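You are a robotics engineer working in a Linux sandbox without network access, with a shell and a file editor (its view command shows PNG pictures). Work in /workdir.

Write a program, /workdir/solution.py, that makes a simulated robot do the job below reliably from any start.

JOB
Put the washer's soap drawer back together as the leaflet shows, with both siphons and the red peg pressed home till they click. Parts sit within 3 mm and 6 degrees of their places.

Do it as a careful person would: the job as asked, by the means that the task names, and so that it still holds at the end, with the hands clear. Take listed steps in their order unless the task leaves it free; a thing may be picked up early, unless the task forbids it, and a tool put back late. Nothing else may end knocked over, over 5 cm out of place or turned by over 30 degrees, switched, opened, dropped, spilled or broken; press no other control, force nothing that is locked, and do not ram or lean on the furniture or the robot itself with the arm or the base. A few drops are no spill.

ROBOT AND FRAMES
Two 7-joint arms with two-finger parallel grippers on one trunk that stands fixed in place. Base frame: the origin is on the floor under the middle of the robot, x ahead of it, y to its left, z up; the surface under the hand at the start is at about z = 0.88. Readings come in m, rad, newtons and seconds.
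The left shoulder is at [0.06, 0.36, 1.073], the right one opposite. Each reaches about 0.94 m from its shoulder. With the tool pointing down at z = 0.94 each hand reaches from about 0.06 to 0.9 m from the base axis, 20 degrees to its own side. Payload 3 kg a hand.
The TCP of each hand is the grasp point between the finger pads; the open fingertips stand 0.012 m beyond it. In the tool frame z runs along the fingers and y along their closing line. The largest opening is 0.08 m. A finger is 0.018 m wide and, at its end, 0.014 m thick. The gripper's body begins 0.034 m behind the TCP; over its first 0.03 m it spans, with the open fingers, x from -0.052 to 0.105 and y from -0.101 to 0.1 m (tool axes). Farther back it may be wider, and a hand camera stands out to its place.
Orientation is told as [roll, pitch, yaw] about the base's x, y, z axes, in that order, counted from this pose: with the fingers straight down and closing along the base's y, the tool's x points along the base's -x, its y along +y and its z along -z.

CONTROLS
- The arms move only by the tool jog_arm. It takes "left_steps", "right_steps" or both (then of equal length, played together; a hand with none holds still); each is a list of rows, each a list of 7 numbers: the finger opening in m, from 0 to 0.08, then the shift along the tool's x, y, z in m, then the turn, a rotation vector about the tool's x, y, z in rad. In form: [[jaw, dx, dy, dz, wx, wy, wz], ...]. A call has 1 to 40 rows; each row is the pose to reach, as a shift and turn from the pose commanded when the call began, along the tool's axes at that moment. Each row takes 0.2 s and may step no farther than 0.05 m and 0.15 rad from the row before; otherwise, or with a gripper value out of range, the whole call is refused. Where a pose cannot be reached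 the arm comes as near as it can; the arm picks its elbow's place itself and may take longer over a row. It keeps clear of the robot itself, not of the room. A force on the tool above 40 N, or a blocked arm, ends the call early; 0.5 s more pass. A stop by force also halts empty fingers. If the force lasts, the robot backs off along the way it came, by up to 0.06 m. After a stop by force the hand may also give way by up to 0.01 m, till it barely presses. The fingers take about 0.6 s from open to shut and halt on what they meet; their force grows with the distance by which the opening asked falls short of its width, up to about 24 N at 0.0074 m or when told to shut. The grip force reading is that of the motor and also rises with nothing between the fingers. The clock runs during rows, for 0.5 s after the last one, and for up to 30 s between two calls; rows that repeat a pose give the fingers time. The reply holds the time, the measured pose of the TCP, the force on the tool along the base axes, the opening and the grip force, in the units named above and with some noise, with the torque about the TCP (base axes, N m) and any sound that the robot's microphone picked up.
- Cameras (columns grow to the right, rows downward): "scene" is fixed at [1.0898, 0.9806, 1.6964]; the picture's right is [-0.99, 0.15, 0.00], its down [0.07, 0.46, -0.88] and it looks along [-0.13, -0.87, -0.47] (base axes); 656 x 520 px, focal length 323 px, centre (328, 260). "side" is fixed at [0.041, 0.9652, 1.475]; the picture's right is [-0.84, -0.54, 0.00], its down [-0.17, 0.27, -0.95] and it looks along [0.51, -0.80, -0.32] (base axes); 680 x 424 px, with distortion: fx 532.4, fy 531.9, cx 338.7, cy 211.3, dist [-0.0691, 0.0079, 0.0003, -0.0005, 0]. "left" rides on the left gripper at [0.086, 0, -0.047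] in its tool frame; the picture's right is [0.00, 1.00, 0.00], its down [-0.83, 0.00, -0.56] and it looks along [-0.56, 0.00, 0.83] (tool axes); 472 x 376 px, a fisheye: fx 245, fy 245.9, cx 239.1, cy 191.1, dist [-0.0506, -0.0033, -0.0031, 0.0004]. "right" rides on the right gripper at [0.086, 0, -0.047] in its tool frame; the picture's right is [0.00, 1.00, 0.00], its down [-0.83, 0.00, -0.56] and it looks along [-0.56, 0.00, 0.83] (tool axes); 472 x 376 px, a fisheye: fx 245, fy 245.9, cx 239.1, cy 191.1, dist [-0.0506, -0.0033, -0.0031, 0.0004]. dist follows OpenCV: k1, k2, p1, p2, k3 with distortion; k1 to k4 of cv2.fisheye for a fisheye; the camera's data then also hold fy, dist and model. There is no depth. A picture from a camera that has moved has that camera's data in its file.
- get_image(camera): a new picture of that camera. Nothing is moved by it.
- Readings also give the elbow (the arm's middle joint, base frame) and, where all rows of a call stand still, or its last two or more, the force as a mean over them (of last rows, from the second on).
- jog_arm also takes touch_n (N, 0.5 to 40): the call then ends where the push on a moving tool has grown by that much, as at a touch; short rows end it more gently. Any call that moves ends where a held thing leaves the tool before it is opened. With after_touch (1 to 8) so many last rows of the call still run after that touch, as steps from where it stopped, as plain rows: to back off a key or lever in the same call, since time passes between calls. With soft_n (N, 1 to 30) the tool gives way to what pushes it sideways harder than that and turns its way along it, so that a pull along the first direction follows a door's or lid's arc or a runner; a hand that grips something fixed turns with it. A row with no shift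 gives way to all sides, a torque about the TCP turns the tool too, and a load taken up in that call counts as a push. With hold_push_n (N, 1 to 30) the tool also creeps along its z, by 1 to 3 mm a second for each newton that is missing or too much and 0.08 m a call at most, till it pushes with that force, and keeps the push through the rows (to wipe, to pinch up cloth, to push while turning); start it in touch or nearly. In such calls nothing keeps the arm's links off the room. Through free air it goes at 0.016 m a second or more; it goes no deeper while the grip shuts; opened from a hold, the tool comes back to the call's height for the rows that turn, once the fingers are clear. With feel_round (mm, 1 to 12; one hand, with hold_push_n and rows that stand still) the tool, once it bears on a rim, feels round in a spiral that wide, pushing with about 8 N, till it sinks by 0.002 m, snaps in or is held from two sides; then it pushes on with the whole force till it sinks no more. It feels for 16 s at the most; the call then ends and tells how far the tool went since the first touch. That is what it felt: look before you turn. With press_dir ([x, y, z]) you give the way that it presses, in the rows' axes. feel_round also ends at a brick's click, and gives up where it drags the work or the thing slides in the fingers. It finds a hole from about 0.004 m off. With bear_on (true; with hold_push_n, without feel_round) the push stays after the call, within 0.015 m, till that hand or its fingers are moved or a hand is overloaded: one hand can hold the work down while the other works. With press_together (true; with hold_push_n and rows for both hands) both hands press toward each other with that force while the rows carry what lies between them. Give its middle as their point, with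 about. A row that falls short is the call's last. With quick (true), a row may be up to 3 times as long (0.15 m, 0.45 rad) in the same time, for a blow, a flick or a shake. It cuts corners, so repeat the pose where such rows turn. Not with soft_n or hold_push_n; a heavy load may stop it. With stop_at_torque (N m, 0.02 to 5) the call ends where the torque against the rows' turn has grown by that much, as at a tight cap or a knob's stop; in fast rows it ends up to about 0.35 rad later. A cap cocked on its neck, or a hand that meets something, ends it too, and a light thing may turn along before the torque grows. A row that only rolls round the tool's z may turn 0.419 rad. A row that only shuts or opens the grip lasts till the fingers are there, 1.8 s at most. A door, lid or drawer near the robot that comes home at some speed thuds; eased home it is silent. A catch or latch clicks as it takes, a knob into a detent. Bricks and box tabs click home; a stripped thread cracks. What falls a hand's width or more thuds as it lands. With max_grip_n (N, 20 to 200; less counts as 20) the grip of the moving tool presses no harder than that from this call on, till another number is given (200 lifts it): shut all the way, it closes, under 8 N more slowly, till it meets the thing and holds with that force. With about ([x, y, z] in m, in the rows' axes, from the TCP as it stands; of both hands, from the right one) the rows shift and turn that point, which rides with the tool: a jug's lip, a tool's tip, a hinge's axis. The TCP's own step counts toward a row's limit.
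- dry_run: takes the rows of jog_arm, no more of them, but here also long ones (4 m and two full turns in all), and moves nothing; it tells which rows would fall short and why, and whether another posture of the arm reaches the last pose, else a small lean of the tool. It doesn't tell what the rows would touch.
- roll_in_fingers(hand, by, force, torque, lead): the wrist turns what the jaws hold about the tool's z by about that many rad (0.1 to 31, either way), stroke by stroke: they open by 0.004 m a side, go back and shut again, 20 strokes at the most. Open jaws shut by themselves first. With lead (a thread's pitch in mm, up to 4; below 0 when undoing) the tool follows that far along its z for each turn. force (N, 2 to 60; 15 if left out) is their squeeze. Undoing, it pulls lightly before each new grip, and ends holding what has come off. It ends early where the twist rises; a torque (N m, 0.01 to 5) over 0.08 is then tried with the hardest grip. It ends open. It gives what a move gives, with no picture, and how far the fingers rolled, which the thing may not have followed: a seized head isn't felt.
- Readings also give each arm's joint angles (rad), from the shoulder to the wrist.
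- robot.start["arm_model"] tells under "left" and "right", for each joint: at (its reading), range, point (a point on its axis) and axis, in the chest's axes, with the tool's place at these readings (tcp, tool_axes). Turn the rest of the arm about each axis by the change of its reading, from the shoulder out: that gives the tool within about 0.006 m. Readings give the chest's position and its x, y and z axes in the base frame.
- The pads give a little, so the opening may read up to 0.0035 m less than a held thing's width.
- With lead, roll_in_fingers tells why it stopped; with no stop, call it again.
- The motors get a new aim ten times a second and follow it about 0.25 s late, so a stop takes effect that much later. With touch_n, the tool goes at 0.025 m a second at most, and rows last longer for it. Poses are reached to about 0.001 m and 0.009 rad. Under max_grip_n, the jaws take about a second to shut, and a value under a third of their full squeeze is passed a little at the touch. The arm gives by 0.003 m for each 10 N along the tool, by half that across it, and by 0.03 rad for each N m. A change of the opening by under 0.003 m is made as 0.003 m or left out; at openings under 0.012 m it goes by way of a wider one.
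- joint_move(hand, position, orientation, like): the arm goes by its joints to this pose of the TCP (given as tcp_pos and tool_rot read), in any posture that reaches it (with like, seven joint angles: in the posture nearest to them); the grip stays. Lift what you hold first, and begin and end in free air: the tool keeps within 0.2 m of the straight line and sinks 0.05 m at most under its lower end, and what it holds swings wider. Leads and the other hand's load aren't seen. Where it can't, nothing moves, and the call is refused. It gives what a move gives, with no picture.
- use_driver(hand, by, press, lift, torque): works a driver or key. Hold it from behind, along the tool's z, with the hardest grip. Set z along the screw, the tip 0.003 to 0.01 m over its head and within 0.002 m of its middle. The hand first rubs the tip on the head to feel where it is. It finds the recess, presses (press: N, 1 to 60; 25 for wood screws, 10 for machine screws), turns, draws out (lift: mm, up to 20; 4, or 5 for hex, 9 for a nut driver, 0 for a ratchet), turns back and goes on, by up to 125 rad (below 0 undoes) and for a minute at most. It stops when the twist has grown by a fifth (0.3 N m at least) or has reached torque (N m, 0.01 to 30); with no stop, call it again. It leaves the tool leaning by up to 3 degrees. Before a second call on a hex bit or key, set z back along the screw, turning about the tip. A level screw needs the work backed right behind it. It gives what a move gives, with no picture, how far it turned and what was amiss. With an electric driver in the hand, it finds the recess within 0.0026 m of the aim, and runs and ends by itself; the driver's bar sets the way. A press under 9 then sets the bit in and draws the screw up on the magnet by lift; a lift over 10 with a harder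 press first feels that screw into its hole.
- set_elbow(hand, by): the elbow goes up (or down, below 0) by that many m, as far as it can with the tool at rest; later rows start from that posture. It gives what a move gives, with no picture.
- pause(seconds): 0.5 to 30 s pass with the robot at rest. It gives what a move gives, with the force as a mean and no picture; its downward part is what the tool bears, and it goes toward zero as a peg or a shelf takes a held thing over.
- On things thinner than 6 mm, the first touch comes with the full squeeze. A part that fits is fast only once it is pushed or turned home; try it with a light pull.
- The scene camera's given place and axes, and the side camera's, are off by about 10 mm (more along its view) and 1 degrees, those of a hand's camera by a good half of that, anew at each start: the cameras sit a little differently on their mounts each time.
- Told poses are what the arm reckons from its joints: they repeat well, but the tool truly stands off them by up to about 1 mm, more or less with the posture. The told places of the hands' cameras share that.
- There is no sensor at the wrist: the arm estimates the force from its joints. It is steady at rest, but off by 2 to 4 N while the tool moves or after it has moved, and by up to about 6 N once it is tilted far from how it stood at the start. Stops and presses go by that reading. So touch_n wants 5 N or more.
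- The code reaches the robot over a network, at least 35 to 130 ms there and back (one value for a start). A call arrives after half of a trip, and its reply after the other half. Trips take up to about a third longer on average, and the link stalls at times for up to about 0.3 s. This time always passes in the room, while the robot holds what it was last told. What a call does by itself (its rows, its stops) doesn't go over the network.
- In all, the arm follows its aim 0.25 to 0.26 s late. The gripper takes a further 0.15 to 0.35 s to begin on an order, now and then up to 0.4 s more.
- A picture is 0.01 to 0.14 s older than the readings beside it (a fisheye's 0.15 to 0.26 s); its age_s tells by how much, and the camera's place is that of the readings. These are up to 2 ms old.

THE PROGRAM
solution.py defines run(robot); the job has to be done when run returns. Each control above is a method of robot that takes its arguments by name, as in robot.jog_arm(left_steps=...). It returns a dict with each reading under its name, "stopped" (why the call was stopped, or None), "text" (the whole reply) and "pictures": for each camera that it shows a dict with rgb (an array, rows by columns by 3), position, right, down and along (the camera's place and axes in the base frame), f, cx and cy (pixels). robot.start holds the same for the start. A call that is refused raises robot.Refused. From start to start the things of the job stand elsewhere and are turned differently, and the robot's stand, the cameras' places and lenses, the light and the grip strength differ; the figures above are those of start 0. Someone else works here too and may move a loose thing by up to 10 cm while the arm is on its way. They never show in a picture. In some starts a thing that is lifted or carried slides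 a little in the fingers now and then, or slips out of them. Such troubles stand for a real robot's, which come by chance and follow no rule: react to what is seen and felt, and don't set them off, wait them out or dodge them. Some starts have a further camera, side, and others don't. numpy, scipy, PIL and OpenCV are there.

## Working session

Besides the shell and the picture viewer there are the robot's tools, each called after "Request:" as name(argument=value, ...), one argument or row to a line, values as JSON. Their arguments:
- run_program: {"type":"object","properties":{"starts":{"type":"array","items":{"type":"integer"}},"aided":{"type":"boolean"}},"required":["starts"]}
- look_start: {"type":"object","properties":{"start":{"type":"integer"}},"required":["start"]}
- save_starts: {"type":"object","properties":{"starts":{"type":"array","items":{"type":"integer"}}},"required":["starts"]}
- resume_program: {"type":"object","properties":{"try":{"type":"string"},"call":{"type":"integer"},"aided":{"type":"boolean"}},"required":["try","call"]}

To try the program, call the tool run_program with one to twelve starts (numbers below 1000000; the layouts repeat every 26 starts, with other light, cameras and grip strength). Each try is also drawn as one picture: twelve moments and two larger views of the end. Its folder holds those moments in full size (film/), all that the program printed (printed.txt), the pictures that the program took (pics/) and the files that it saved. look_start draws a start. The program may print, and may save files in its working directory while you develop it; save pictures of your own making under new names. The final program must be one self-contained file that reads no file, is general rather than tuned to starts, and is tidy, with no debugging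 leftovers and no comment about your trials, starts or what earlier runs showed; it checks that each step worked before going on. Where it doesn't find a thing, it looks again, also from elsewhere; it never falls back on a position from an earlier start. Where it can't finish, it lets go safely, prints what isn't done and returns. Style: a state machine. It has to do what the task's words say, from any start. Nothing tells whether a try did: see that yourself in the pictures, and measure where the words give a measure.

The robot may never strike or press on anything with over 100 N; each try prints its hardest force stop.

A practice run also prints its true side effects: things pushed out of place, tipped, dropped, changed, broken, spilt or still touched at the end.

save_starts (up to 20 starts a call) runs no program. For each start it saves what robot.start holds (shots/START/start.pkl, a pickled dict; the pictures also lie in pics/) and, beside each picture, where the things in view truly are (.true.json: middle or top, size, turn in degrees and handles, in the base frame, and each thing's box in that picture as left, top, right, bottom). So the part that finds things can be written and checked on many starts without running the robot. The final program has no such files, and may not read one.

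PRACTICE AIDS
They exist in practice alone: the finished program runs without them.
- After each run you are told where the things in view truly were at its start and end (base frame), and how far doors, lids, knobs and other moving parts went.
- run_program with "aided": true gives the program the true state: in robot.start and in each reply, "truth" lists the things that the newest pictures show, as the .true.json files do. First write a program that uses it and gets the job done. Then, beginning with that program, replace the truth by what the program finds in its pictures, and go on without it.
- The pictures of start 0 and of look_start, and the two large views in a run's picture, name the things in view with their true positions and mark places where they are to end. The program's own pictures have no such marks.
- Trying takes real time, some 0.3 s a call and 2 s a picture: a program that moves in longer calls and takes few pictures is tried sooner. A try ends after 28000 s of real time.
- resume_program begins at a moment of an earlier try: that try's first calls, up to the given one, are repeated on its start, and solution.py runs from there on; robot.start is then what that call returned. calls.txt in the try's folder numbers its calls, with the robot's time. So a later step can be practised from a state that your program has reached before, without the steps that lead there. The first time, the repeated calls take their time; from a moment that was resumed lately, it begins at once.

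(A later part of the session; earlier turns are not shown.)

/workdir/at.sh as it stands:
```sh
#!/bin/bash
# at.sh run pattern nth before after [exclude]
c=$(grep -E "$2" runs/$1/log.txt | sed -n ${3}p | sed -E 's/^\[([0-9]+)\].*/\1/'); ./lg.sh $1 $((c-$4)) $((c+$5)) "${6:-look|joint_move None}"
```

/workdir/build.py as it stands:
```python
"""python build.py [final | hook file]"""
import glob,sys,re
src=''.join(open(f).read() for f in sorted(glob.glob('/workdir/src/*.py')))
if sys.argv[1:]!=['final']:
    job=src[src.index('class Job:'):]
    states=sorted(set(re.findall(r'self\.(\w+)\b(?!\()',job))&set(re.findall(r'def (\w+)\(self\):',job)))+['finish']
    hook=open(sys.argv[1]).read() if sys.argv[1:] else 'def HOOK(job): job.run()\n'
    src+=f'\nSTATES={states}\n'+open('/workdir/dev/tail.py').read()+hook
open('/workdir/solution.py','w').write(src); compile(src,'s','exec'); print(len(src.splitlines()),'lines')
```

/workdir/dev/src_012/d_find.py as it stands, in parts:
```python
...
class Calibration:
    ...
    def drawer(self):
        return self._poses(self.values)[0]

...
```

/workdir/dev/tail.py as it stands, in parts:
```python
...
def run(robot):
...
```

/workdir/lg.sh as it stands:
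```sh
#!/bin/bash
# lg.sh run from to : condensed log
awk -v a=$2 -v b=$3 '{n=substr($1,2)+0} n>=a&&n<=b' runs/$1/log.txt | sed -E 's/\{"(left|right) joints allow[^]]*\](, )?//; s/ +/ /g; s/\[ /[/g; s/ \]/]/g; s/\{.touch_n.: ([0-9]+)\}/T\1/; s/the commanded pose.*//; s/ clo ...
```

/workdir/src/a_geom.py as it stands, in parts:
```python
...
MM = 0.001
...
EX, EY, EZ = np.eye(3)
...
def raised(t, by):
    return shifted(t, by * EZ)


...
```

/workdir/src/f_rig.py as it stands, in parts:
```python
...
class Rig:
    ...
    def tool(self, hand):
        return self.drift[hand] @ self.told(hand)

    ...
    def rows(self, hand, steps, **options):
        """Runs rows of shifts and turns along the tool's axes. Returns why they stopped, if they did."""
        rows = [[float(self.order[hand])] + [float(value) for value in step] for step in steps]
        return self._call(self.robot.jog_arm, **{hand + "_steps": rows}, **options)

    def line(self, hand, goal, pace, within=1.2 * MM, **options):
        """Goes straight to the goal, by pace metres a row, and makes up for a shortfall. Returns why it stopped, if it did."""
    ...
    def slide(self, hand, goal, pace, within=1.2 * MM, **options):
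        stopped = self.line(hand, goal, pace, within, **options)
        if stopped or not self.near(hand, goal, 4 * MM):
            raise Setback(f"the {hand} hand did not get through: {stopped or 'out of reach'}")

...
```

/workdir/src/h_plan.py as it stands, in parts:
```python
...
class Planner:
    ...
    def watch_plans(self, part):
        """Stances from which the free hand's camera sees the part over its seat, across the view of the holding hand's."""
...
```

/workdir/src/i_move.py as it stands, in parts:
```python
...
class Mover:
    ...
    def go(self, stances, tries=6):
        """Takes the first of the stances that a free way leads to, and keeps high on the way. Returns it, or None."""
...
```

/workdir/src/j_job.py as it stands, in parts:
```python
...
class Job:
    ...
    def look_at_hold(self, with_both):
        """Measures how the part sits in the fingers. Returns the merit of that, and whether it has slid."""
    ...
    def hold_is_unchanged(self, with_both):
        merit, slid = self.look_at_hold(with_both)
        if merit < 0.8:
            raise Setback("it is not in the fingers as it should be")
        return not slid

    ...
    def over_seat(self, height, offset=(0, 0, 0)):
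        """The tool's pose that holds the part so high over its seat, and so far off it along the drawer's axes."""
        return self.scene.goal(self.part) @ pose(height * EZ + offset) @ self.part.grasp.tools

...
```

Request:
resume_program(
  try="013_start13",
  call=500,
)

```text
start 13: the program ran to its end; ended at 1292 s after 245 calls; force stops 0; side effects: dd cup is still touched; picture: runs/014_start13/film.png
truly, at the start (base frame, m): divider middle [0.605, 0.26, 0.919], turned -90.0 degrees; divider middle [0.605, 0.2, 0.919], turned -90.0 degrees; liquid gate middle [0.685, 0.26, 0.919], turned -90.0 degrees; fluff sieve middle [0.685, 0.2, 0.919], turned -90.0 degrees; softener cover middle [0.765, -0.105, 0.902], turned -90.0 degrees; measuring beaker middle [0.773, -0.188, 0.916], turned 101.0 degrees; drawer front middle [0.667, -0.225, 0.921], turned -164.0 degrees; softener siphon middle [0.778, -0.009, 0.898], turned 8.0 degrees; bleach siphon middle [0.77, 0.2, 0.908], turned -90.0 degrees; release peg middle [0.77, 0.09, 0.906], turned -90.0 degrees; crank washer crank middle [0.6, -0.36, 1.099], turned to -0.0 degrees (shut 0.0, open 360.0); wringer top roller middle [0.68, 0.52, 1.079], turned to -0.0 degrees (shut 0.0, open 360.0); dispenser body middle [0.655, 0.008, 0.912], turned -90.0 degrees; wringer crank middle [0.696, 0.52, 1.025], turned to 0.0 degrees (shut 0.0, open 360.0); drawer board middle [0.68, 0.0, 0.891], turned -90.0 degrees
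truly, at the end (base frame, m): divider middle [0.684, -0.04, 0.923], turned -90.0 degrees; divider middle [0.623, 0.0, 0.923], turned -90.0 degrees; liquid gate middle [0.685, 0.02, 0.923], turned -90.0 degrees; fluff sieve middle [0.685, 0.08, 0.923], turned -90.0 degrees; softener cover middle [0.764, -0.106, 0.902], turned -90.0 degrees; measuring beaker middle [0.683, -0.078, 0.935], turned 135.0 degrees; drawer front middle [0.666, -0.226, 0.921], turned -164.0 degrees; softener siphon middle [0.622, 0.075, 0.913], turned 67.0 degrees; bleach siphon middle [0.622, -0.06, 0.913], turned -55.0 degrees; release peg middle [0.769, 0.089, 0.906], turned -90.0 degrees; dispenser body middle [0.653, 0.008, 0.912], turned -90.0 degrees; drawer board middle [0.679, -0.001, 0.891], turned -90.0 degrees; drawer leaflet middle [0.93, -0.011, 1.023], turned -88.0 degrees; scrubbing brush middle [0.9, -0.3, 0.9], turned -165.0 degrees; crank washer crank middle [0.6, -0.36, 1.099], turned to -0.0 degrees (shut 0.0, open 360.0); soap bar middle [0.93, -0.44, 0.897], turned -110.0 degrees
truly, parts that move: crank washer crank turns from 0 (shut) to 360 (open) degrees: -0 at the start, -0 to -0 on the way, -0 at the end; wringer top roller turns from 0 (shut) to 360 (open) degrees: -0 at the start, -0 to -0 on the way, -0 at the end; wringer crank turns from 0 (shut) to 360 (open) degrees: 0 at the start, 0 to 0 on the way, 0 at the end
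A 3.1>-0.5>-0.6 2.6>0.5>-0.1 5.4>-0.8>-0.8 1.2>1.2>1.2 1.3>1.3>1.3
B 4.3>3.4>3.1 4.4>2.9>2.5 4.5>4.0>3.9 4.2>4.1>4.1 4.9>5.2>5.0
C 4.6>4.4>4.6 4.7>3.8>2.3 4.9>2.8>2.3 4.6>4.3>3.6 4.7>3.2>2.8
D 3.0>3.3>2.9 3.4>3.2>2.8 3.4>1.0>0.7 3.9>1.6>0.6 3.4>3.2>3.2
calls 745 pics 10 clock 1292 cpu 11 wall 898
```

```bash
cd /workdir; grep -vE "jog|look|pause" runs/014_start13/log.txt | cut -c1-300 | head; cat > dev/h_feel.py <<'EOF'
def HOOK(job):
    rig,S=job.rig,job.scene
    for p in S.parts:
        if p.name not in('first divider','drawer front','release peg','softener cover'): p.setbacks=99
    def insert():
        part=job.part; hand=part.holder
        w=job.mover.go(job.planner.watch_plans(part)) is not None
        if not job.hold_is_unchanged(w): return job.hold
        def H(): return (rig.tool(hand)[2,3]-job.over_seat(0)[2,3])*1e3
        out=[]; e=part.entry
        offs={'drawer front':((0,0),(1.5,0),(-1.5,0),(0,2),(1,-2),(0,0)),'first divider':((0,0),(0,2),(2.5,-1.5),(0,0)),'softener cover':((0,0),(0,2),(2.5,0),(0,0)),'release peg':((1.5,1.5),)}[part.name]
        for off in offs:
            rig.slide(hand,job.over_seat(part.hover),5*MM); job.look_at_hold(w); o=np.array([*off,0])*MM
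            for h in (5,3,1.5): rig.line(hand,job.over_seat(e+h*MM,o),2.5*MM,np.inf,touch_n=8)
            rig.line(hand,job.over_seat(max(e-9*MM,part.release-1.5*MM),o),1.5*MM,np.inf,touch_n=8); h0=h1=H(); d=np.zeros(2)
            if h0>e*1e3-5 or part.clicks:
                t=rig.tool(hand); rig.sounds=''
                rig.rows(hand,np.zeros((3,6)),hold_push_n=20 if part.clicks else 8,feel_round=3,press_dir=(-EZ@rig.tool(hand)[:3,:3]).tolist()); h1=H()
                d=(rig.tool(hand)-t)[:2,3]@S.drawer[:2,:2]*1e3
            out.append('%s %.1f>%.1f %s %s|'%(off,h0,h1,d,rig.sounds))
        print(part.name,*out)
        if not part.clicks: rig.line(hand,raised(rig.tool(hand),-H()*MM-MM),1.5*MM,3*MM,touch_n=8)
        return job.release
    job.insert=insert; job.check_all=lambda:None
    job.MOST_SETBACKS=3; job.run()
EOF
python build.py dev/h_feel.py
```

```text
[500] resumed; pose mismatch [0.00014142135623729392, 0.00017320508075687667]
[500]   watch_plans 35 l c2.7 lean51 t1
[506]   hold merit 1.64 2 shift [ 0.2 -0.2  0.2] [-0.9  0.7  0.1] bore 0 
[511]   hold merit 1.65 2 shift [ 0.1  0.3 -0.4] [ 1.   0.1 -0.2] bore 0 
[518]  []
[529]  []
[538]  []
[557]   hold merit 1.59 2 shift [ 1.8 -0.2 -2.9] [-1.2  0.7  0. ] bore 0 
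[618]   hold merit 1.57 2 shift [-0.  -0.1  0.5] [ 1.1 -1.3 -0.2] bore 0 
[683]   hold merit 1.67 2 shift [-2.2  0.2  1.8] [ 0.5 -2.9  0.2] bore 0 
2332 lines
```

Request:
run_program(
  starts=[7,13],
  aided=true,
)

```text
start 7: the program ran to its end; ended at 894 s after 511 calls; force stops 0; side effects: none; picture: runs/015_start7/film.png
truly, at the start (base frame, m): divider middle [0.655, 0.21, 0.919], turned -90.0 degrees; divider middle [0.655, 0.15, 0.919], turned -90.0 degrees; liquid gate middle [0.735, 0.21, 0.919], turned -90.0 degrees; fluff sieve middle [0.735, 0.15, 0.919], turned -90.0 degrees; softener cover middle [0.817, -0.094, 0.902], turned 177.0 degrees; measuring beaker middle [0.655, -0.265, 0.916], turned -90.0 degrees; drawer front middle [0.717, -0.286, 0.921], turned 168.0 degrees; softener siphon middle [0.713, 0.117, 0.898], turned 95.0 degrees; bleach siphon middle [0.73, 0.245, 0.898], turned -175.0 degrees; release peg middle [0.82, 0.04, 0.906], turned -90.0 degrees; crank washer crank middle [0.65, -0.41, 1.099], turned to -0.0 degrees (shut 0.0, open 360.0); wringer top roller middle [0.73, 0.47, 1.079], turned to -0.0 degrees (shut 0.0, open 360.0); wringer crank middle [0.745, 0.47, 1.025], turned to 0.0 degrees (shut 0.0, open 360.0); dispenser body middle [0.705, -0.042, 0.912], turned -90.0 degrees; drawer board middle [0.73, -0.05, 0.891], turned -90.0 degrees
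truly, at the end (base frame, m): divider middle [0.655, 0.21, 0.919], turned -90.0 degrees; divider middle [0.674, -0.05, 0.923], turned -90.0 degrees; liquid gate middle [0.735, 0.21, 0.919], turned -90.0 degrees; fluff sieve middle [0.735, 0.15, 0.919], turned -90.0 degrees; softener cover middle [0.674, 0.028, 0.94], turned -90.0 degrees; measuring beaker middle [0.655, -0.265, 0.916], turned -90.0 degrees; drawer front middle [0.705, -0.177, 0.921], turned -90.0 degrees; softener siphon middle [0.711, 0.117, 0.898], turned 179.0 degrees; bleach siphon middle [0.714, 0.317, 0.889], turned 94.0 degrees; release peg middle [0.704, 0.075, 0.925], turned -170.0 degrees; crank washer crank middle [0.65, -0.41, 1.099], turned to -0.0 degrees (shut 0.0, open 360.0); wringer top roller middle [0.73, 0.47, 1.079], turned to -0.0 degrees (shut 0.0, open 360.0); wringer crank middle [0.745, 0.47, 1.025], turned to 0.0 degrees (shut 0.0, open 360.0)
truly, parts that move: crank washer crank turns from 0 (shut) to 360 (open) degrees: -0 at the start, -0 to -0 on the way, -0 at the end; wringer top roller turns from 0 (shut) to 360 (open) degrees: -0 at the start, -0 to -0 on the way, -0 at the end; wringer crank turns from 0 (shut) to 360 (open) degrees: 0 at the start, 0 to 0 on the way, 0 at the end
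first divider (0, 0) 32.5>32.5 [0. 0.] | (0, 2) 32.9>32.9 [0. 0.] | (2.5, -1.5) 41.7>35.9 [-0.2  0.4] | (0, 0) 34.1>34.1 [0. 0.] |
softener cover (0, 0) -0.0>-0.0 [0. 0.] | (0, 2) 0.6>0.6 [0. 0.] | (2.5, 0) 0.5>0.5 [0. 0.] | (0, 0) 0.3>0.3 [0. 0.] |
release peg (1.5, 1.5) 12.0>2.7 [-2.7 -3.2] |
drawer front (0, 0) 37.3>37.3 [0. 0.] snap| (1.5, 0) 46.5>0.1 [-1.6  0.3] | (-1.5, 0) 45.6>-0.5 [2.9 1.3] | (0, 2) 42.1>-0.5 [-0.5 -0.7] | (1, -2) 45.6>0.7 [-0.8  2.8] | (0, 0) 37.0>37.0 [0. 0.] |
Not done: softener siphon, bleach siphon, second divider, fluff sieve, liquid gate, measuring beaker
calls 511 pics 100 clock 894 cpu 140 wall 1013

start 13: the program ran to its end; ended at 795 s after 478 calls; force stops 0; side effects: none; picture: runs/015_start13/film.png
truly, at the start (base frame, m): divider middle [0.605, 0.26, 0.919], turned -90.0 degrees; divider middle [0.605, 0.2, 0.919], turned -90.0 degrees; liquid gate middle [0.685, 0.26, 0.919], turned -90.0 degrees; fluff sieve middle [0.685, 0.2, 0.919], turned -90.0 degrees; softener cover middle [0.765, -0.105, 0.902], turned -90.0 degrees; measuring beaker middle [0.773, -0.188, 0.916], turned 101.0 degrees; drawer front middle [0.667, -0.225, 0.921], turned -164.0 degrees; softener siphon middle [0.778, -0.009, 0.898], turned 8.0 degrees; bleach siphon middle [0.77, 0.2, 0.908], turned -90.0 degrees; release peg middle [0.77, 0.09, 0.906], turned -90.0 degrees; crank washer crank middle [0.6, -0.36, 1.099], turned to -0.0 degrees (shut 0.0, open 360.0); wringer top roller middle [0.68, 0.52, 1.079], turned to -0.0 degrees (shut 0.0, open 360.0); dispenser body middle [0.655, 0.008, 0.912], turned -90.0 degrees; wringer crank middle [0.696, 0.52, 1.025], turned to 0.0 degrees (shut 0.0, open 360.0);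 drawer board middle [0.68, 0.0, 0.891], turned -90.0 degrees
truly, at the end (base frame, m): divider middle [0.605, 0.26, 0.919], turned -90.0 degrees; divider middle [0.625, 0.0, 0.923], turned -90.0 degrees; liquid gate middle [0.685, 0.26, 0.919], turned -90.0 degrees; fluff sieve middle [0.685, 0.2, 0.919], turned -90.0 degrees; softener cover middle [0.625, 0.079, 0.94], turned -90.0 degrees; measuring beaker middle [0.773, -0.188, 0.916], turned 101.0 degrees; drawer front middle [0.657, -0.127, 0.921], turned -90.0 degrees; softener siphon middle [0.778, -0.009, 0.898], turned 8.0 degrees; bleach siphon middle [0.77, 0.2, 0.908], turned -90.0 degrees; release peg middle [0.655, 0.125, 0.924], turned 141.0 degrees; crank washer crank middle [0.6, -0.36, 1.099], turned to -0.0 degrees (shut 0.0, open 360.0); wringer top roller middle [0.68, 0.52, 1.079], turned to -0.0 degrees (shut 0.0, open 360.0); wringer crank middle [0.696, 0.52, 1.025], turned to 0.0 degrees (shut 0.0, open 360.0); crank washer middle [0.6, -0.573, 1.0], turned 90.0 degrees; crank washer paddle middle [0.6, -0.58, 0.932], turned to -0.0 degrees (shut 0.0, open 360.0)
truly, parts that move: crank washer crank turns from 0 (shut) to 360 (open) degrees: -0 at the start, -0 to -0 on the way, -0 at the end; wringer top roller turns from 0 (shut) to 360 (open) degrees: -0 at the start, -0 to -0 on the way, -0 at the end; wringer crank turns from 0 (shut) to 360 (open) degrees: 0 at the start, 0 to 0 on the way, 0 at the end; crank washer paddle turns from 0 (shut) to 360 (open) degrees: -0 at the start, -0 to -0 on the way, -0 at the end
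first divider (0, 0) 32.8>32.8 [0. 0.] | (0, 2) 33.7>33.7 [0. 0.] | (2.5, -1.5) 41.4>0.5 [-2.2  1.1] | (0, 0) 32.2>32.2 [0. 0.] |
softener cover (0, 0) -0.1>-0.1 [0. 0.] | (0, 2) -0.0>-0.0 [0. 0.] | (2.5, 0) 0.1>0.1 [0. 0.] | (0, 0) -0.2>-0.2 [0. 0.] |
release peg (1.5, 1.5) 6.4>2.8 [-0.4 -2.8] |
drawer front: the fingers met something on the way in
drawer front (0, 0) 46.6>0.7 [-1.9  0.8] | (1.5, 0) 46.7>0.8 [-1.7  0.1] | (-1.5, 0) 46.7>0.7 [1.8 0.2] | (0, 2) 46.7>0.4 [-0.3 -3.4] | (1, -2) 46.2>0.5 [-2.3  1.7] | (0, 0) 46.5>0.4 [-3.4  2.2] |
Not done: softener siphon, bleach siphon, second divider, fluff sieve, liquid gate, measuring beaker
calls 478 pics 92 clock 795 cpu 122 wall 916
```

```bash
cd /workdir; ./lg.sh 013_start1 81 187 "look|jog|watch" | cut -c1-140; echo ==13; ./at.sh 013_start13 "passed its limit" 1 14 1 "look" | cut -c1-170; echo ==16; ./lg.sh 013_start16 60 420 "look|watch" | grep -E -B4 "SETBACK" | cut -c1-150
```

```text
[81] search softener siphon merit 1.71 bore 2 err [0.3 -1.5 0.8] tilt 91/90 t1
[81] STATE pick softener siphon
[81] pick_plans 27 l c13.0 lean1 w39 at[9 0 19.5] t17
[88] confirm True [0.4 -0.1 1] [-0.3 0.8 1.4] bore 2 err [1 -0.8 1.5] tilt 90/90
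[91] confirm True [0.1 0.3 0] [0 -0.4 -0.4] bore 2 err [1.3 -1.1 1.5] tilt 91/90
[97] STATE hold softener siphon
[99] hold merit 1.86 1 shift [-0.4 -0.5 0.3] [0.2 -0.1 -0.2] bore 2 err [2.1 -0.2 0.3] tilt 91/90
[99] place_plans 0 t0
[99] go 0 None t0
[99] STATE hand_over softener siphon
[111] hold merit 1.71 2 shift [-2.6 -0.5 -1.3] [0 -1.1 0.3] bore 2 err [1.4 1.5 0.9] tilt 79/102
[113] confirm True [-0.7 0 -0.3] [-0.2 0.5 0.1] bore 2 err [1.2 1 1] tilt 78/102
[116] confirm True [-1.6 -0.3 -2] [-1.1 0.4 0.1] bore 2 err [-0.7 -0.6 0.7] tilt 77/102
[123] STATE hold softener siphon
[125] hold merit 1.68 1 shift [1.9 -0.1 0.8] [0 14.2 -0] bore 2 err [-5.6 2.1 0.1] tilt 79/102
[131] hold merit 1.56 2 shift [-17 -0.5 3.6] [-65.1 0 -167.6] bore 41 err [0.9 0.2 0.8] tilt 103/102
[133] place_plans 0 t0
[133] go 0 None t0
[133] STATE hand_over softener siphon
[143] hold merit 1.59 2 shift [2.3 0.3 -0.6] [0.2 0.1 1] bore 85 err [0.1 2.8 0] tilt 96/96
[145] confirm True [-0.3 0.7 0.1] [-0.8 -1 0] bore 85 err [0.8 1.9 -0.2] tilt 96/96
[148] confirm True [-0.1 0.5 0.7] [0 0.3 0] bore 85 err [0.4 1.1 -0.7] tilt 96/96
[155] STATE hold softener siphon
[157] hold merit 1.97 1 shift [-0.3 0.8 0.2] [0 0.4 -0.1] bore 85 err [0.8 0.5 -1.2] tilt 96/96
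[159] place_plans 0 t0
[159] go 0 None t0
[159] STATE hand_over softener siphon
[168] hold merit 1.77 2 shift [-0.4 -0.4 -0.2] [0 -1.4 0.1] bore 107 err [0.8 0.6 -0.6] tilt 63/62
[170] confirm True [-0.1 -0.2 0.9] [-0.8 -0.2 0] bore 131 err [0.6 -0.1 -0.2] tilt 64/62
[173] confirm True [-0.1 0.2 -0.5] [0.3 1.3 -0.1] bore 116 err [0.6 0.3 -0.6] tilt 64/62
[180] STATE hold softener siphon
[182] hold merit 1.54 1 shift [0.2 -0.5 -0.6] [0.3 1 0.2] bore 151 err [0.8 -0.4 -0.2] tilt 63/62
[185] place_plans 7 r c0.7 lean29 w19 at[0.8 -0.8 34.2] t0
[187] STATE insert softener siphon
==13
[730] jog r 4 [0 0 -0.2 -10.2] F [-0.8 0.3 -0.9] w40.8 g28 z72.8
[731] jog r 8 [0 -1.2 -0.7 -36.4] T8 F [-3 -0.9 1.5] w40.8 g28 z109.2
[735] hold merit 1.72 2 shift [0.3 -0.2 -0.2] [-0.1 -0.4 0] bore 0 err [0.4 -0.5 -0.2] tilt 1/1
[736] jog r 15 [0 0.2 1 37.2] T8 F [-1.4 -1.3 2] w40.8 g28 z71.8
[737] jog r 1 [0 -0.2 0.4 1.7] T8 F [-1 -1.6 1.3] w40.8 g27 z70.8
[738] jog r 1 [0 -0.3 -0.6 2.2] T8 F [-1.6 0.3 0.5] w40.8 g28 z68.4
[739] jog r 7 [0 0.8 0.8 9.8] T8 F [-2.1 -0.5 1.5] w40.8 g28 z62.6 TOUCH@7; 
[740] jog r 4 [0 0 -0.2 -10.5] F [-2.1 -0.2 0] w40.8 g28 z72.7
[741] jog r 1 [0 -1.4 -0.1 0.6] T8 F [-2.5 0.4 0.2] w40.8 g28 z72.8
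[742] jog r 2 [0 -0.3 0 2.7] T8 F [-1.9 0 1.3] w40.8 g28 z70.1
[743] jog r 1 [0 0.3 0.2 1.5] T8 F [-1 0.6 0.1] w40.8 g28 z68.6
[744] jog r 7 [0 -0.3 0.3 10] T8 F [-0.4 1.4 -0.3] w40.8 g28 z62.7 stopped in row 6 (right hand): the force on the tool passed its limit at 40 N (the readings are from af
[745] jog r 4 [0 0 -0.2 -10.4] F [-0.7 0.9 -0.2] w40.8 g28 z73.8
==16
[85] jog l 1 [35 0 0 0] {'max_grip_n': 26} F [0 -0.4 0.7] w35.0 g0 z80.4 
[90] confirm True [-0.2 -2.2 1.7] [-3 -1.7 -0] bore 7 err [-0.4 2.1 -0.1] tilt 90/90
[91] jog l 8 [35 2 -0.5 37.9] T8 F [0 -0.9 2] w35.0 g0 z33.2 
[93] confirm True [1.6 0.1 37.5] [-177.4 -0.6 4.9] bore 11 err [0.3 0.5 0.4] tilt 94/90
[93] SETBACK it does not lie as it seemed to
--
[105] jog l 1 [35 0 0 0] {'max_grip_n': 26} F [-1 0 -1.5] w35.0 g0 z101.8 
[111] confirm True [-1.7 -0.3 1] [-1.1 4.8 -3] bore 3 err [-0.6 -0.6 1.3] tilt 86/90
[112] jog l 8 [35 0.9 0.6 35.9] T8 F [-0.5 -1 1.8] w35.0 g0 z34.8 
[114] confirm True [-1.6 -0.2 40.4] [-179.8 -0.3 0.2] bore 6 err [-0.4 0.9 -0.2] tilt 94/90
[114] SETBACK it does not lie as it seemed to
--
[257] jog r 9 [28 -1.8 0.3 41.1] T8 F [-1.5 -0.9 1.3] w28.9 g0 z34.4 
[259] confirm True [0.8 -0.8 0.1] [-1.3 -1.6 -0.8] bore 14 err [0.9 -0.4 0.6] tilt 95/90
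[260] jog r 3 [28 1.4 -1 1.7] T8 F [-0.7 -0.5 0] w28.9 g0 z33.1 
[261] jog r 9 [28 -0.3 -0.3 16.2] T8 F [0.5 -0.8 1.7] w28.9 g0 z20.9 TOUCH@9; 
[261] SETBACK the fingers met something on the way in
--
[278] jog r 8 [55 0.1 1.7 38.1] T8 F [-1.2 0.6 0.5] w55.8 g0 z34.8 
[280] confirm True [-0.8 -0.6 0.3] [-0.9 0.8 0.8] bore 12 err [-0.4 -0.9 -0.8] tilt 88/90
[281] jog r 2 [55 -0.2 -0.1 1.8] T8 F [-0.7 0.2 1.5] w55.8 g0 z33.5 
[282] jog r 9 [55 0.1 0.5 16.1] T8 F [-0.1 0.6 1.9] w55.4 g0 z27.9 TOUCH@7; 
[282] SETBACK the fingers met something on the way in
```

```bash
cd /workdir && ls && wc -l src/*.py && cat src/j_job.py
```

```text
at.sh
build.py
dev
ed.py
lg.sh
pics
rect.py
runs
sheet.py
shots
solution.py
src
start0
tab.py
v
   247 src/a_geom.py
   222 src/b_model.py
   184 src/c_view.py
   308 src/d_find.py
   169 src/e_arm.py
   128 src/f_rig.py
   244 src/g_scene.py
   264 src/h_plan.py
    77 src/i_move.py
   371 src/j_job.py
  2214 total


# ---------------------------------------------------------------------------
# The job, as a state machine: each state does one step, checks it, and returns the next state
# ---------------------------------------------------------------------------

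def cloud(middle, halves):
    return middle + np.array(list(itertools.product((-1, 1), repeat=3))) * halves


class Job:
    MOST_SETBACKS = 9

    def __init__(self, robot):
        self.rig = Rig(robot)
        self.scene = Scene(self.rig)
        self.planner = Planner(self.rig, self.scene)
        self.mover = Mover(self.rig, self.scene, self.planner)
        self.calibration, self.part = None, None
        self.setbacks, self.moves, self.checks = 0, 0, 0

    def run(self):
        state = self.find_drawer
        while state:
            try:
                state = state()
            except Setback as setback:
                print(f"{self.part.name if self.part else 'looking round'}: {setback}")
                self.setbacks += 1
                state = self.recover if self.setbacks < 40 else None
        self.finish()

    # Getting to know the bench

    def find_drawer(self):
        rig, scene, views = self.rig, self.scene, []
        for hand in HANDS:
            rig.slide(hand, raised(rig.tool(hand), 1.28 - rig.tool(hand)[2, 3]), 0.04)
        shift = self.planner.rng.normal(size=3) * (0.05, 0.04, 0) * min(self.setbacks, 1)
        for hand in HANDS:
            self.mover.park(OTHER[hand])
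            tool = pose(shift + (0.55, 0.2 * SIDE[hand], 1.26), TOOL_DOWN)
            found = self.planner.stances(hand, tool[None, None], np.zeros(1), scene.things())
            if self.mover.go([stance for stance, _ in found]):
                views.append(rig.picture(hand))
        fits = find_drawer(views) if views else []
        if not any(fit.support > 0.55 for fit in fits):
            raise Setback("the drawer is not to be seen")
        self.calibration = Calibration(max(fits, key=lambda fit: fit.support).pose)
        for view, fit in zip(views, fits):
            if fit.support > 0.5:
                self.calibration.add(view, fit)
        scene.views = views
        scene.place_drawer(self.calibration.drawer, sure=False)
        return self.calibrate

    def calibrate(self):
        rig, scene, calibration = self.rig, self.scene, self.calibration
        for hand in HANDS:
            self.mover.park(OTHER[hand])
            turns, misses = [], 0

            def merit(ways, tools):
                news = [size(turn_vector(tools[:, :3, :3] @ axes.T)) for axes in turns] + [np.full(len(tools), 1.1)]
                return 2 * np.min(news, 0) + 2 * from_above(ways, 0.8)

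            while len(turns) < 5 and misses < 4:
                rig.mount.update(calibration.mounts)
                view = fit = None
                if self.mover.go(self.planner.viewpoints(hand, apply(scene.drawer, cloud(0.05 * EZ, (0.1, 0.06, 0))), 0.22, merit)):
                    view = rig.picture(hand)
                    fit = fit_drawer(view, calibration.drawer, [5 * MM, 11 * MM, 18 * MM])
                if fit is None or fit.support < 0.6:
                    misses += 1
                    continue
                if fit_drawer(view, fit.pose @ ABOUT_TURN, []).support > fit.support + 0.02 and not scene.sure:
                    raise Setback("the drawer lies the other way round")
                calibration.add(view, fit)
                scene.place_drawer(calibration.drawer, sure=True)
                scene.views.append(view)
                turns.append(rig.tool(hand)[:3, :3])
            if len(turns) < 3:
                raise Setback(f"the {hand} camera does not show the drawer well")
        rig.mount.update(calibration.mounts)
        scene.settle_views()
        return self.survey

    def survey(self):
        """Looks over the bench, and wider if something is still missing."""
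        scene = self.scene
        near = [(-0.23, 0.03), (0.23, 0.03)] + [(0, 0.03)] * (not scene.views)
        for places in (near, [(0, -0.22), (0, 0.13), (-0.3, -0.2), (0.3, -0.2), (-0.35, 0.1), (0.35, 0.1)]):
            for x, y in places:
                self.mover.look_round(apply(scene.bench, cloud((x, y, 0.03), (0.08, 0.07, 0))), 0.23, 3 if places is near else 2)
            scene.search_all()
            if all(part.pose is not None for part in scene.parts if part is self.part or not self.part):
                break
        scene.unknown = None
        return self.choose

    # One part after the other

    def choose(self):
        waiting = [part for part in self.scene.parts if not part.done and part.setbacks < self.MOST_SETBACKS]
        self.part, self.moves = waiting[0] if waiting else None, 0
        return self.inspect if waiting else self.check_all

    def inspect(self):
        """Finds the part in close pictures from two sides."""
        part, scene = self.part, self.scene
        for _ in range(3):
            if part.pose is None:
                break
            before = part.pose
            self.mover.look_round(apply(before, part.shape.filling[:12]), 0.12 + part.shape.radius, 2,
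                                  (lambda ways: 2 * np.abs(ways @ before[:3, 2])) if part.kind.bored else None, part)
            scene.search(part)
            if part.pose is not None and apart(part.pose, before, part.kind)[0] < 0.04:
                in_guide = scene.proud(part, part.pose) < np.inf
                return self.verify if part.clicked or (in_guide and part.presses < 3) else self.pick
        part.setbacks += 1
        scene.views = []
        return self.survey

    def pick(self):
        part, rig = self.part, self.rig
        plans = self.planner.pick_plans(part)
        if not plans:
            part.setbacks += 2
            raise Setback("there is no room for a hand to take it")
        plans = [plan for plan in plans if plan.hand == plans[0].hand]
        hand = plans[0].hand
        self.mover.park(OTHER[hand])
        rig.grip(hand, max(plan.grasp.openings(plan.spare) for plan in plans[:3]))
        plan = self.mover.go(plans)
        if plan is None:
            raise Setback("no free way leads to it")
        self.close_on(plan)
        rig.slide(hand, raised(rig.tool(hand), 16 * MM), 3 * MM, touch_n=20)
        rig.slide(hand, raised(rig.tool(hand), plan.lift - 16 * MM), 8 * MM)
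        return self.hold

    def close_on(self, plan):
        """From its stance, a hand closes in on the part, looking as it goes, and grips it."""
        part, rig, scene, hand, grasp = self.part, self.rig, self.scene, plan.hand, plan.grasp
        opening, axis = grasp.openings(plan.spare), part.pose[:3, 2]
        rig.grip(hand, opening)
        for back in (None, 18 * MM):
            if back:
                rig.slide(hand, backed(part.pose @ grasp.tools, back), 5 * MM, touch_n=TOUCH)
            if not scene.confirm(part, scene.look(hand)) or part.pose[:3, 2] @ axis < 0:
                raise Setback("it does not lie as it seemed to")
        goal = part.pose @ grasp.tools
        rig.slide(hand, backed(goal, 16 * MM), 2 * MM, touch_n=TOUCH)
        rig.line(hand, goal, 2 * MM, touch_n=TOUCH)
        if not rig.near(hand, goal, 3 * MM):
            raise Setback("the fingers met something on the way in")
        if not part.holder and np.ptp(apply(part.pose, part.shape.points)[:, 2]) < 7 * MM:
            rig.push(hand, -EZ, 3 * MM, 4)
        width = rig.grip(hand, 0)
        if not (width > 0.3 * grasp.widths if grasp.costs >= UNSURE else abs(width + 0.8 * MM - grasp.widths) < 2.2 * MM + 0.03 * width):
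            rig.grip(hand, opening)
            raise Setback(f"the fingers shut to {width / MM:.1f} mm instead of {grasp.widths / MM:.1f} mm")
        scene.take(part, hand, grasp)

    def check_grip(self):
        if not self.scene.holds(self.part):
            raise Setback("it has slipped out of the fingers")

    def look_at_hold(self, with_both):
        """Measures how the part sits in the fingers. Returns the merit of that, and whether it has slid."""
        part, scene, before = self.part, self.scene, self.part.grasp.tools
        views = [scene.look(part.holder)] + ([scene.look(OTHER[part.holder], follow=False)] if with_both else [])
        self.check_grip()
        merit = scene.measure_hold(part, views)
        distance, angle = apart(inverse(before), inverse(part.grasp.tools), part.kind)
        return merit, distance > 3.5 * MM or angle > 7 * DEG

    def hold_is_unchanged(self, with_both):
        merit, slid = self.look_at_hold(with_both)
        if merit < 0.8:
            raise Setback("it is not in the fingers as it should be")
        return not slid

    def hold(self):
        """With the part in a hand: to its seat if this hold allows that, else to the other hand, else onto the table."""
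        part, mover = self.part, self.mover
        self.moves += 1
        self.check_grip()
        if part.grasp.costs >= UNSURE or self.moves > 7 or part.misfits > 1 or part.setbacks >= self.MOST_SETBACKS:
            return self.put_down
        merit, slid = self.look_at_hold(False)
        if slid or merit < 1.1:
            self.hold_is_unchanged(mover.go(self.planner.watch_plans(part)) is not None)
        mover.park(OTHER[part.holder])
        stance = mover.go(self.planner.place_plans(part))
        if stance is None:
            return self.hand_over
        part.relabel(stance.grasp.tools @ inverse(part.grasp.tools))
        return self.insert

    def hand_over(self):
        part, rig, mover = self.part, self.rig, self.mover
        giver, taker = part.holder, OTHER[part.holder]
        for giving, taking in itertools.islice(self.planner.pass_plans(part), 8):
            rig.grip(taker, taking.grasp.openings(taking.spare))
            if mover.go([giving]) and mover.go([taking]):
                break
        else:
            return self.put_down
        if not self.hold_is_unchanged(True):
            return self.hold
        given = part.grasp
        self.close_on(taking)
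        goal = backed(rig.tool(giver), APPROACH)
        for spare in (SPARE, 2 * SPARE):
            rig.grip(giver, given.openings(spare))
            if not rig.line(giver, goal, 4 * MM, touch_n=TOUCH):
                return self.hold
        raise Setback("the first hand does not come free")

    def put_down(self):
        part, rig, scene = self.part, self.rig, self.scene
        hand = part.holder
        self.mover.park(OTHER[hand])
        if self.mover.go(self.planner.put_down_plans(part)) is None:
            raise Setback("there is no free place to put it down")
        self.check_grip()
        start = rig.tool(hand)
        if not rig.line(hand, raised(start, 20 * MM - LIFT), 5 * MM, touch_n=TOUCH):
            rig.line(hand, raised(start, -LIFT - 2 * MM), 1.2 * MM, touch_n=TOUCH)
        rig.grip(hand, rig.opening(hand) + 20 * MM)
        scene.let_go(part)
        part.setbacks, part.misfits = part.setbacks + 1, 0
        rig.slide(hand, raised(rig.tool(hand), LIFT), 5 * MM)
        return self.choose

    def over_seat(self, height, offset=(0, 0, 0)):
        """The tool's pose that holds the part so high over its seat, and so far off it along the drawer's axes."""
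        return self.scene.goal(self.part) @ pose(height * EZ + offset) @ self.part.grasp.tools

    def insert(self):
        """Aims by what both hands' cameras show; where the part does not go in, it aims anew and feels round."""
        part, rig = self.part, self.rig
        watched = self.mover.go(self.planner.watch_plans(part)) is not None
        if not self.hold_is_unchanged(watched):
            return self.hold
        for count, offset in enumerate(part.offsets[:1] + part.offsets):
            if count in (0, 1, 4, 8):
                rig.slide(part.holder, self.over_seat(part.hover), 5 * MM, touch_n=TOUCH)
                if not self.hold_is_unchanged(watched):
                    self.mover.withdraw(part.holder)
                    return self.hold
            if self.lower(offset):
                return self.release
        part.misfits += 1
        raise Setback("it does not go into its place")

    def lower(self, offset):
        """Lowers the part into its guide and tells whether it went in; if not, it is raised again."""
        part, rig, hand = self.part, self.rig, self.part.holder
        if not any(rig.line(hand, self.over_seat(part.entry + height, offset), 2.5 * MM, np.inf, touch_n=TOUCH)
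                   for height in (5 * MM, 3 * MM, 1.5 * MM)):
            rig.line(hand, self.over_seat(part.release - 1.5 * MM, offset), 1.5 * MM, 3 * MM, touch_n=TOUCH)
        self.check_grip()
        height = rig.tool(hand)[2, 3] - self.over_seat(0)[2, 3]
        if height < part.release + max(2 * MM, 0.3 * (part.entry - part.release)):
            return True
        rig.slide(hand, raised(rig.tool(hand), max(part.entry + 6 * MM - height, 3 * MM)), 3 * MM)
        return False

    def release(self):
        part, rig, scene, hand = self.part, self.rig, self.scene, self.part.holder
        way_out = np.array([backed(rig.tool(hand), share * APPROACH) for share in (0, 0.25, 0.5, 1)])
        spare = next((spare for spare in (12 * MM, 8 * MM, 6 * MM)
                      if part.grasp.hands(spare).at(way_out).gap(scene.things(part)).min() > 1.5 * MM), SPARE)
        rig.grip(hand, part.grasp.openings(spare))
        scene.let_go(part)
        part.presses = part.misfits = 0
        rig.slide(hand, way_out[-1], 4 * MM)
        if part.clicks and rig.grip(hand, 0) > 3 * MM:
            part.holder = hand
            raise Setback("it has come along with the fingers")
        return self.press if part.clicks else self.verify

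    def press(self):
        """The shut fingertips push the part down its guide: firmly if it has to click, else lightly."""
        part, rig, scene = self.part, self.rig, self.scene
        part.presses += 1
        plans = self.planner.press_plans(part)
        hand = plans[0].hand if plans else HANDS[0]
        self.mover.park(OTHER[hand])
        rig.grip(hand, 0)
        stance = self.mover.go([plan for plan in plans if plan.hand == hand])
        if stance is None:
            raise Setback("no hand gets over it to press it")
        scene.look(hand)
        height = np.clip(scene.proud(part, part.pose), 0, part.entry)
        rig.sounds = ""
        rig.line(hand, raised(stance.tool, height + 4 * MM - APPROACH), 3 * MM, 0.5 * MM, touch_n=TOUCH)
        rig.push(hand, -EZ, rig.tool(hand)[2, 3] - stance.tool[2, 3] + APPROACH + 5 * MM, 29 if part.clicks else 10)
        part.clicked = part.clicks and ("snap" in rig.sounds or "click" in rig.sounds)
        rig.slide(hand, stance.tool, 6 * MM)
        scene.views = []
        return self.verify

    def verify(self):
        """A part that clicks is home once it has clicked; any other has to be seen in its seat."""
        part, scene = self.part, self.scene
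        top = apply(scene.goal(part), part.shape.points[np.argsort(part.shape.points[:, 2])[-12:]])
        face = scene.drawer[:3, 0] * (not part.kind.round)
        seen = part.clicked
        for _ in range(2):
            if not seen:
                self.mover.look_round(top, 0.17, 2, lambda ways: 1.5 * np.abs(ways @ face), part)
                seen = scene.find_at_seat(part)
        if not seen:
            raise Setback("it does not sit in its place")
        if part.clicked if part.clicks else scene.is_home(part):
            part.done, part.pose = True, scene.goal(part)
            self.planner.shunned = []
            return self.choose
        if part.presses < 3:
            return self.press
        raise Setback("it does not go home")

    def check_all(self):
        """A last look over the drawer. A part that is clearly seen out of its seat is done again."""
        scene = self.scene
        self.checks, scene.views = self.checks + 1, []
        self.mover.look_round(apply(scene.drawer, cloud(0.05 * EZ, (0.11, 0.05, 0))), 0.2, 3)
        again = False
        for part in scene.parts:
            if part.done and not part.clicks:
                if not scene.find_at_seat(part) and scene.search(part) > 1.3 and scene.proud(part, part.pose) == np.inf:
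                    part.done, again = False, True
                else:
                    part.pose = scene.goal(part)
        return self.choose if again and self.checks < 3 else None

    def recover(self):
        part, scene = self.part, self.scene
        self.planner.shunned += self.mover.latest
        if part and part.holder and not scene.holds(part):
            self.rig.grip(part.holder, 0.03)
            scene.lose(part)
        for hand in sorted(HANDS, key=lambda hand: scene.load(hand) is not None):
            self.mover.withdraw(hand)
        if not scene.white:
            scene.bench = None
            return self.find_drawer
        if part is None:
            return self.survey
        part.setbacks += 1
        scene.views = []
        return self.hold if part.holder else self.choose

    def finish(self):
        """Puts down what a hand still holds, takes both hands away, and tells how far the job got."""
        steps = [self.put_down] * bool(self.part and self.part.holder)
        for step in steps + [functools.partial(move, hand) for move in (self.mover.withdraw, self.mover.park) for hand in HANDS]:
            try:
                step()
            except Setback as setback:
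                print(setback)
        missing = [part.name for part in self.scene.parts if not part.done]
        print("Not done: " + ", ".join(missing) if missing else "The drawer is together.")


def run(robot):
    Job(robot).run()
```

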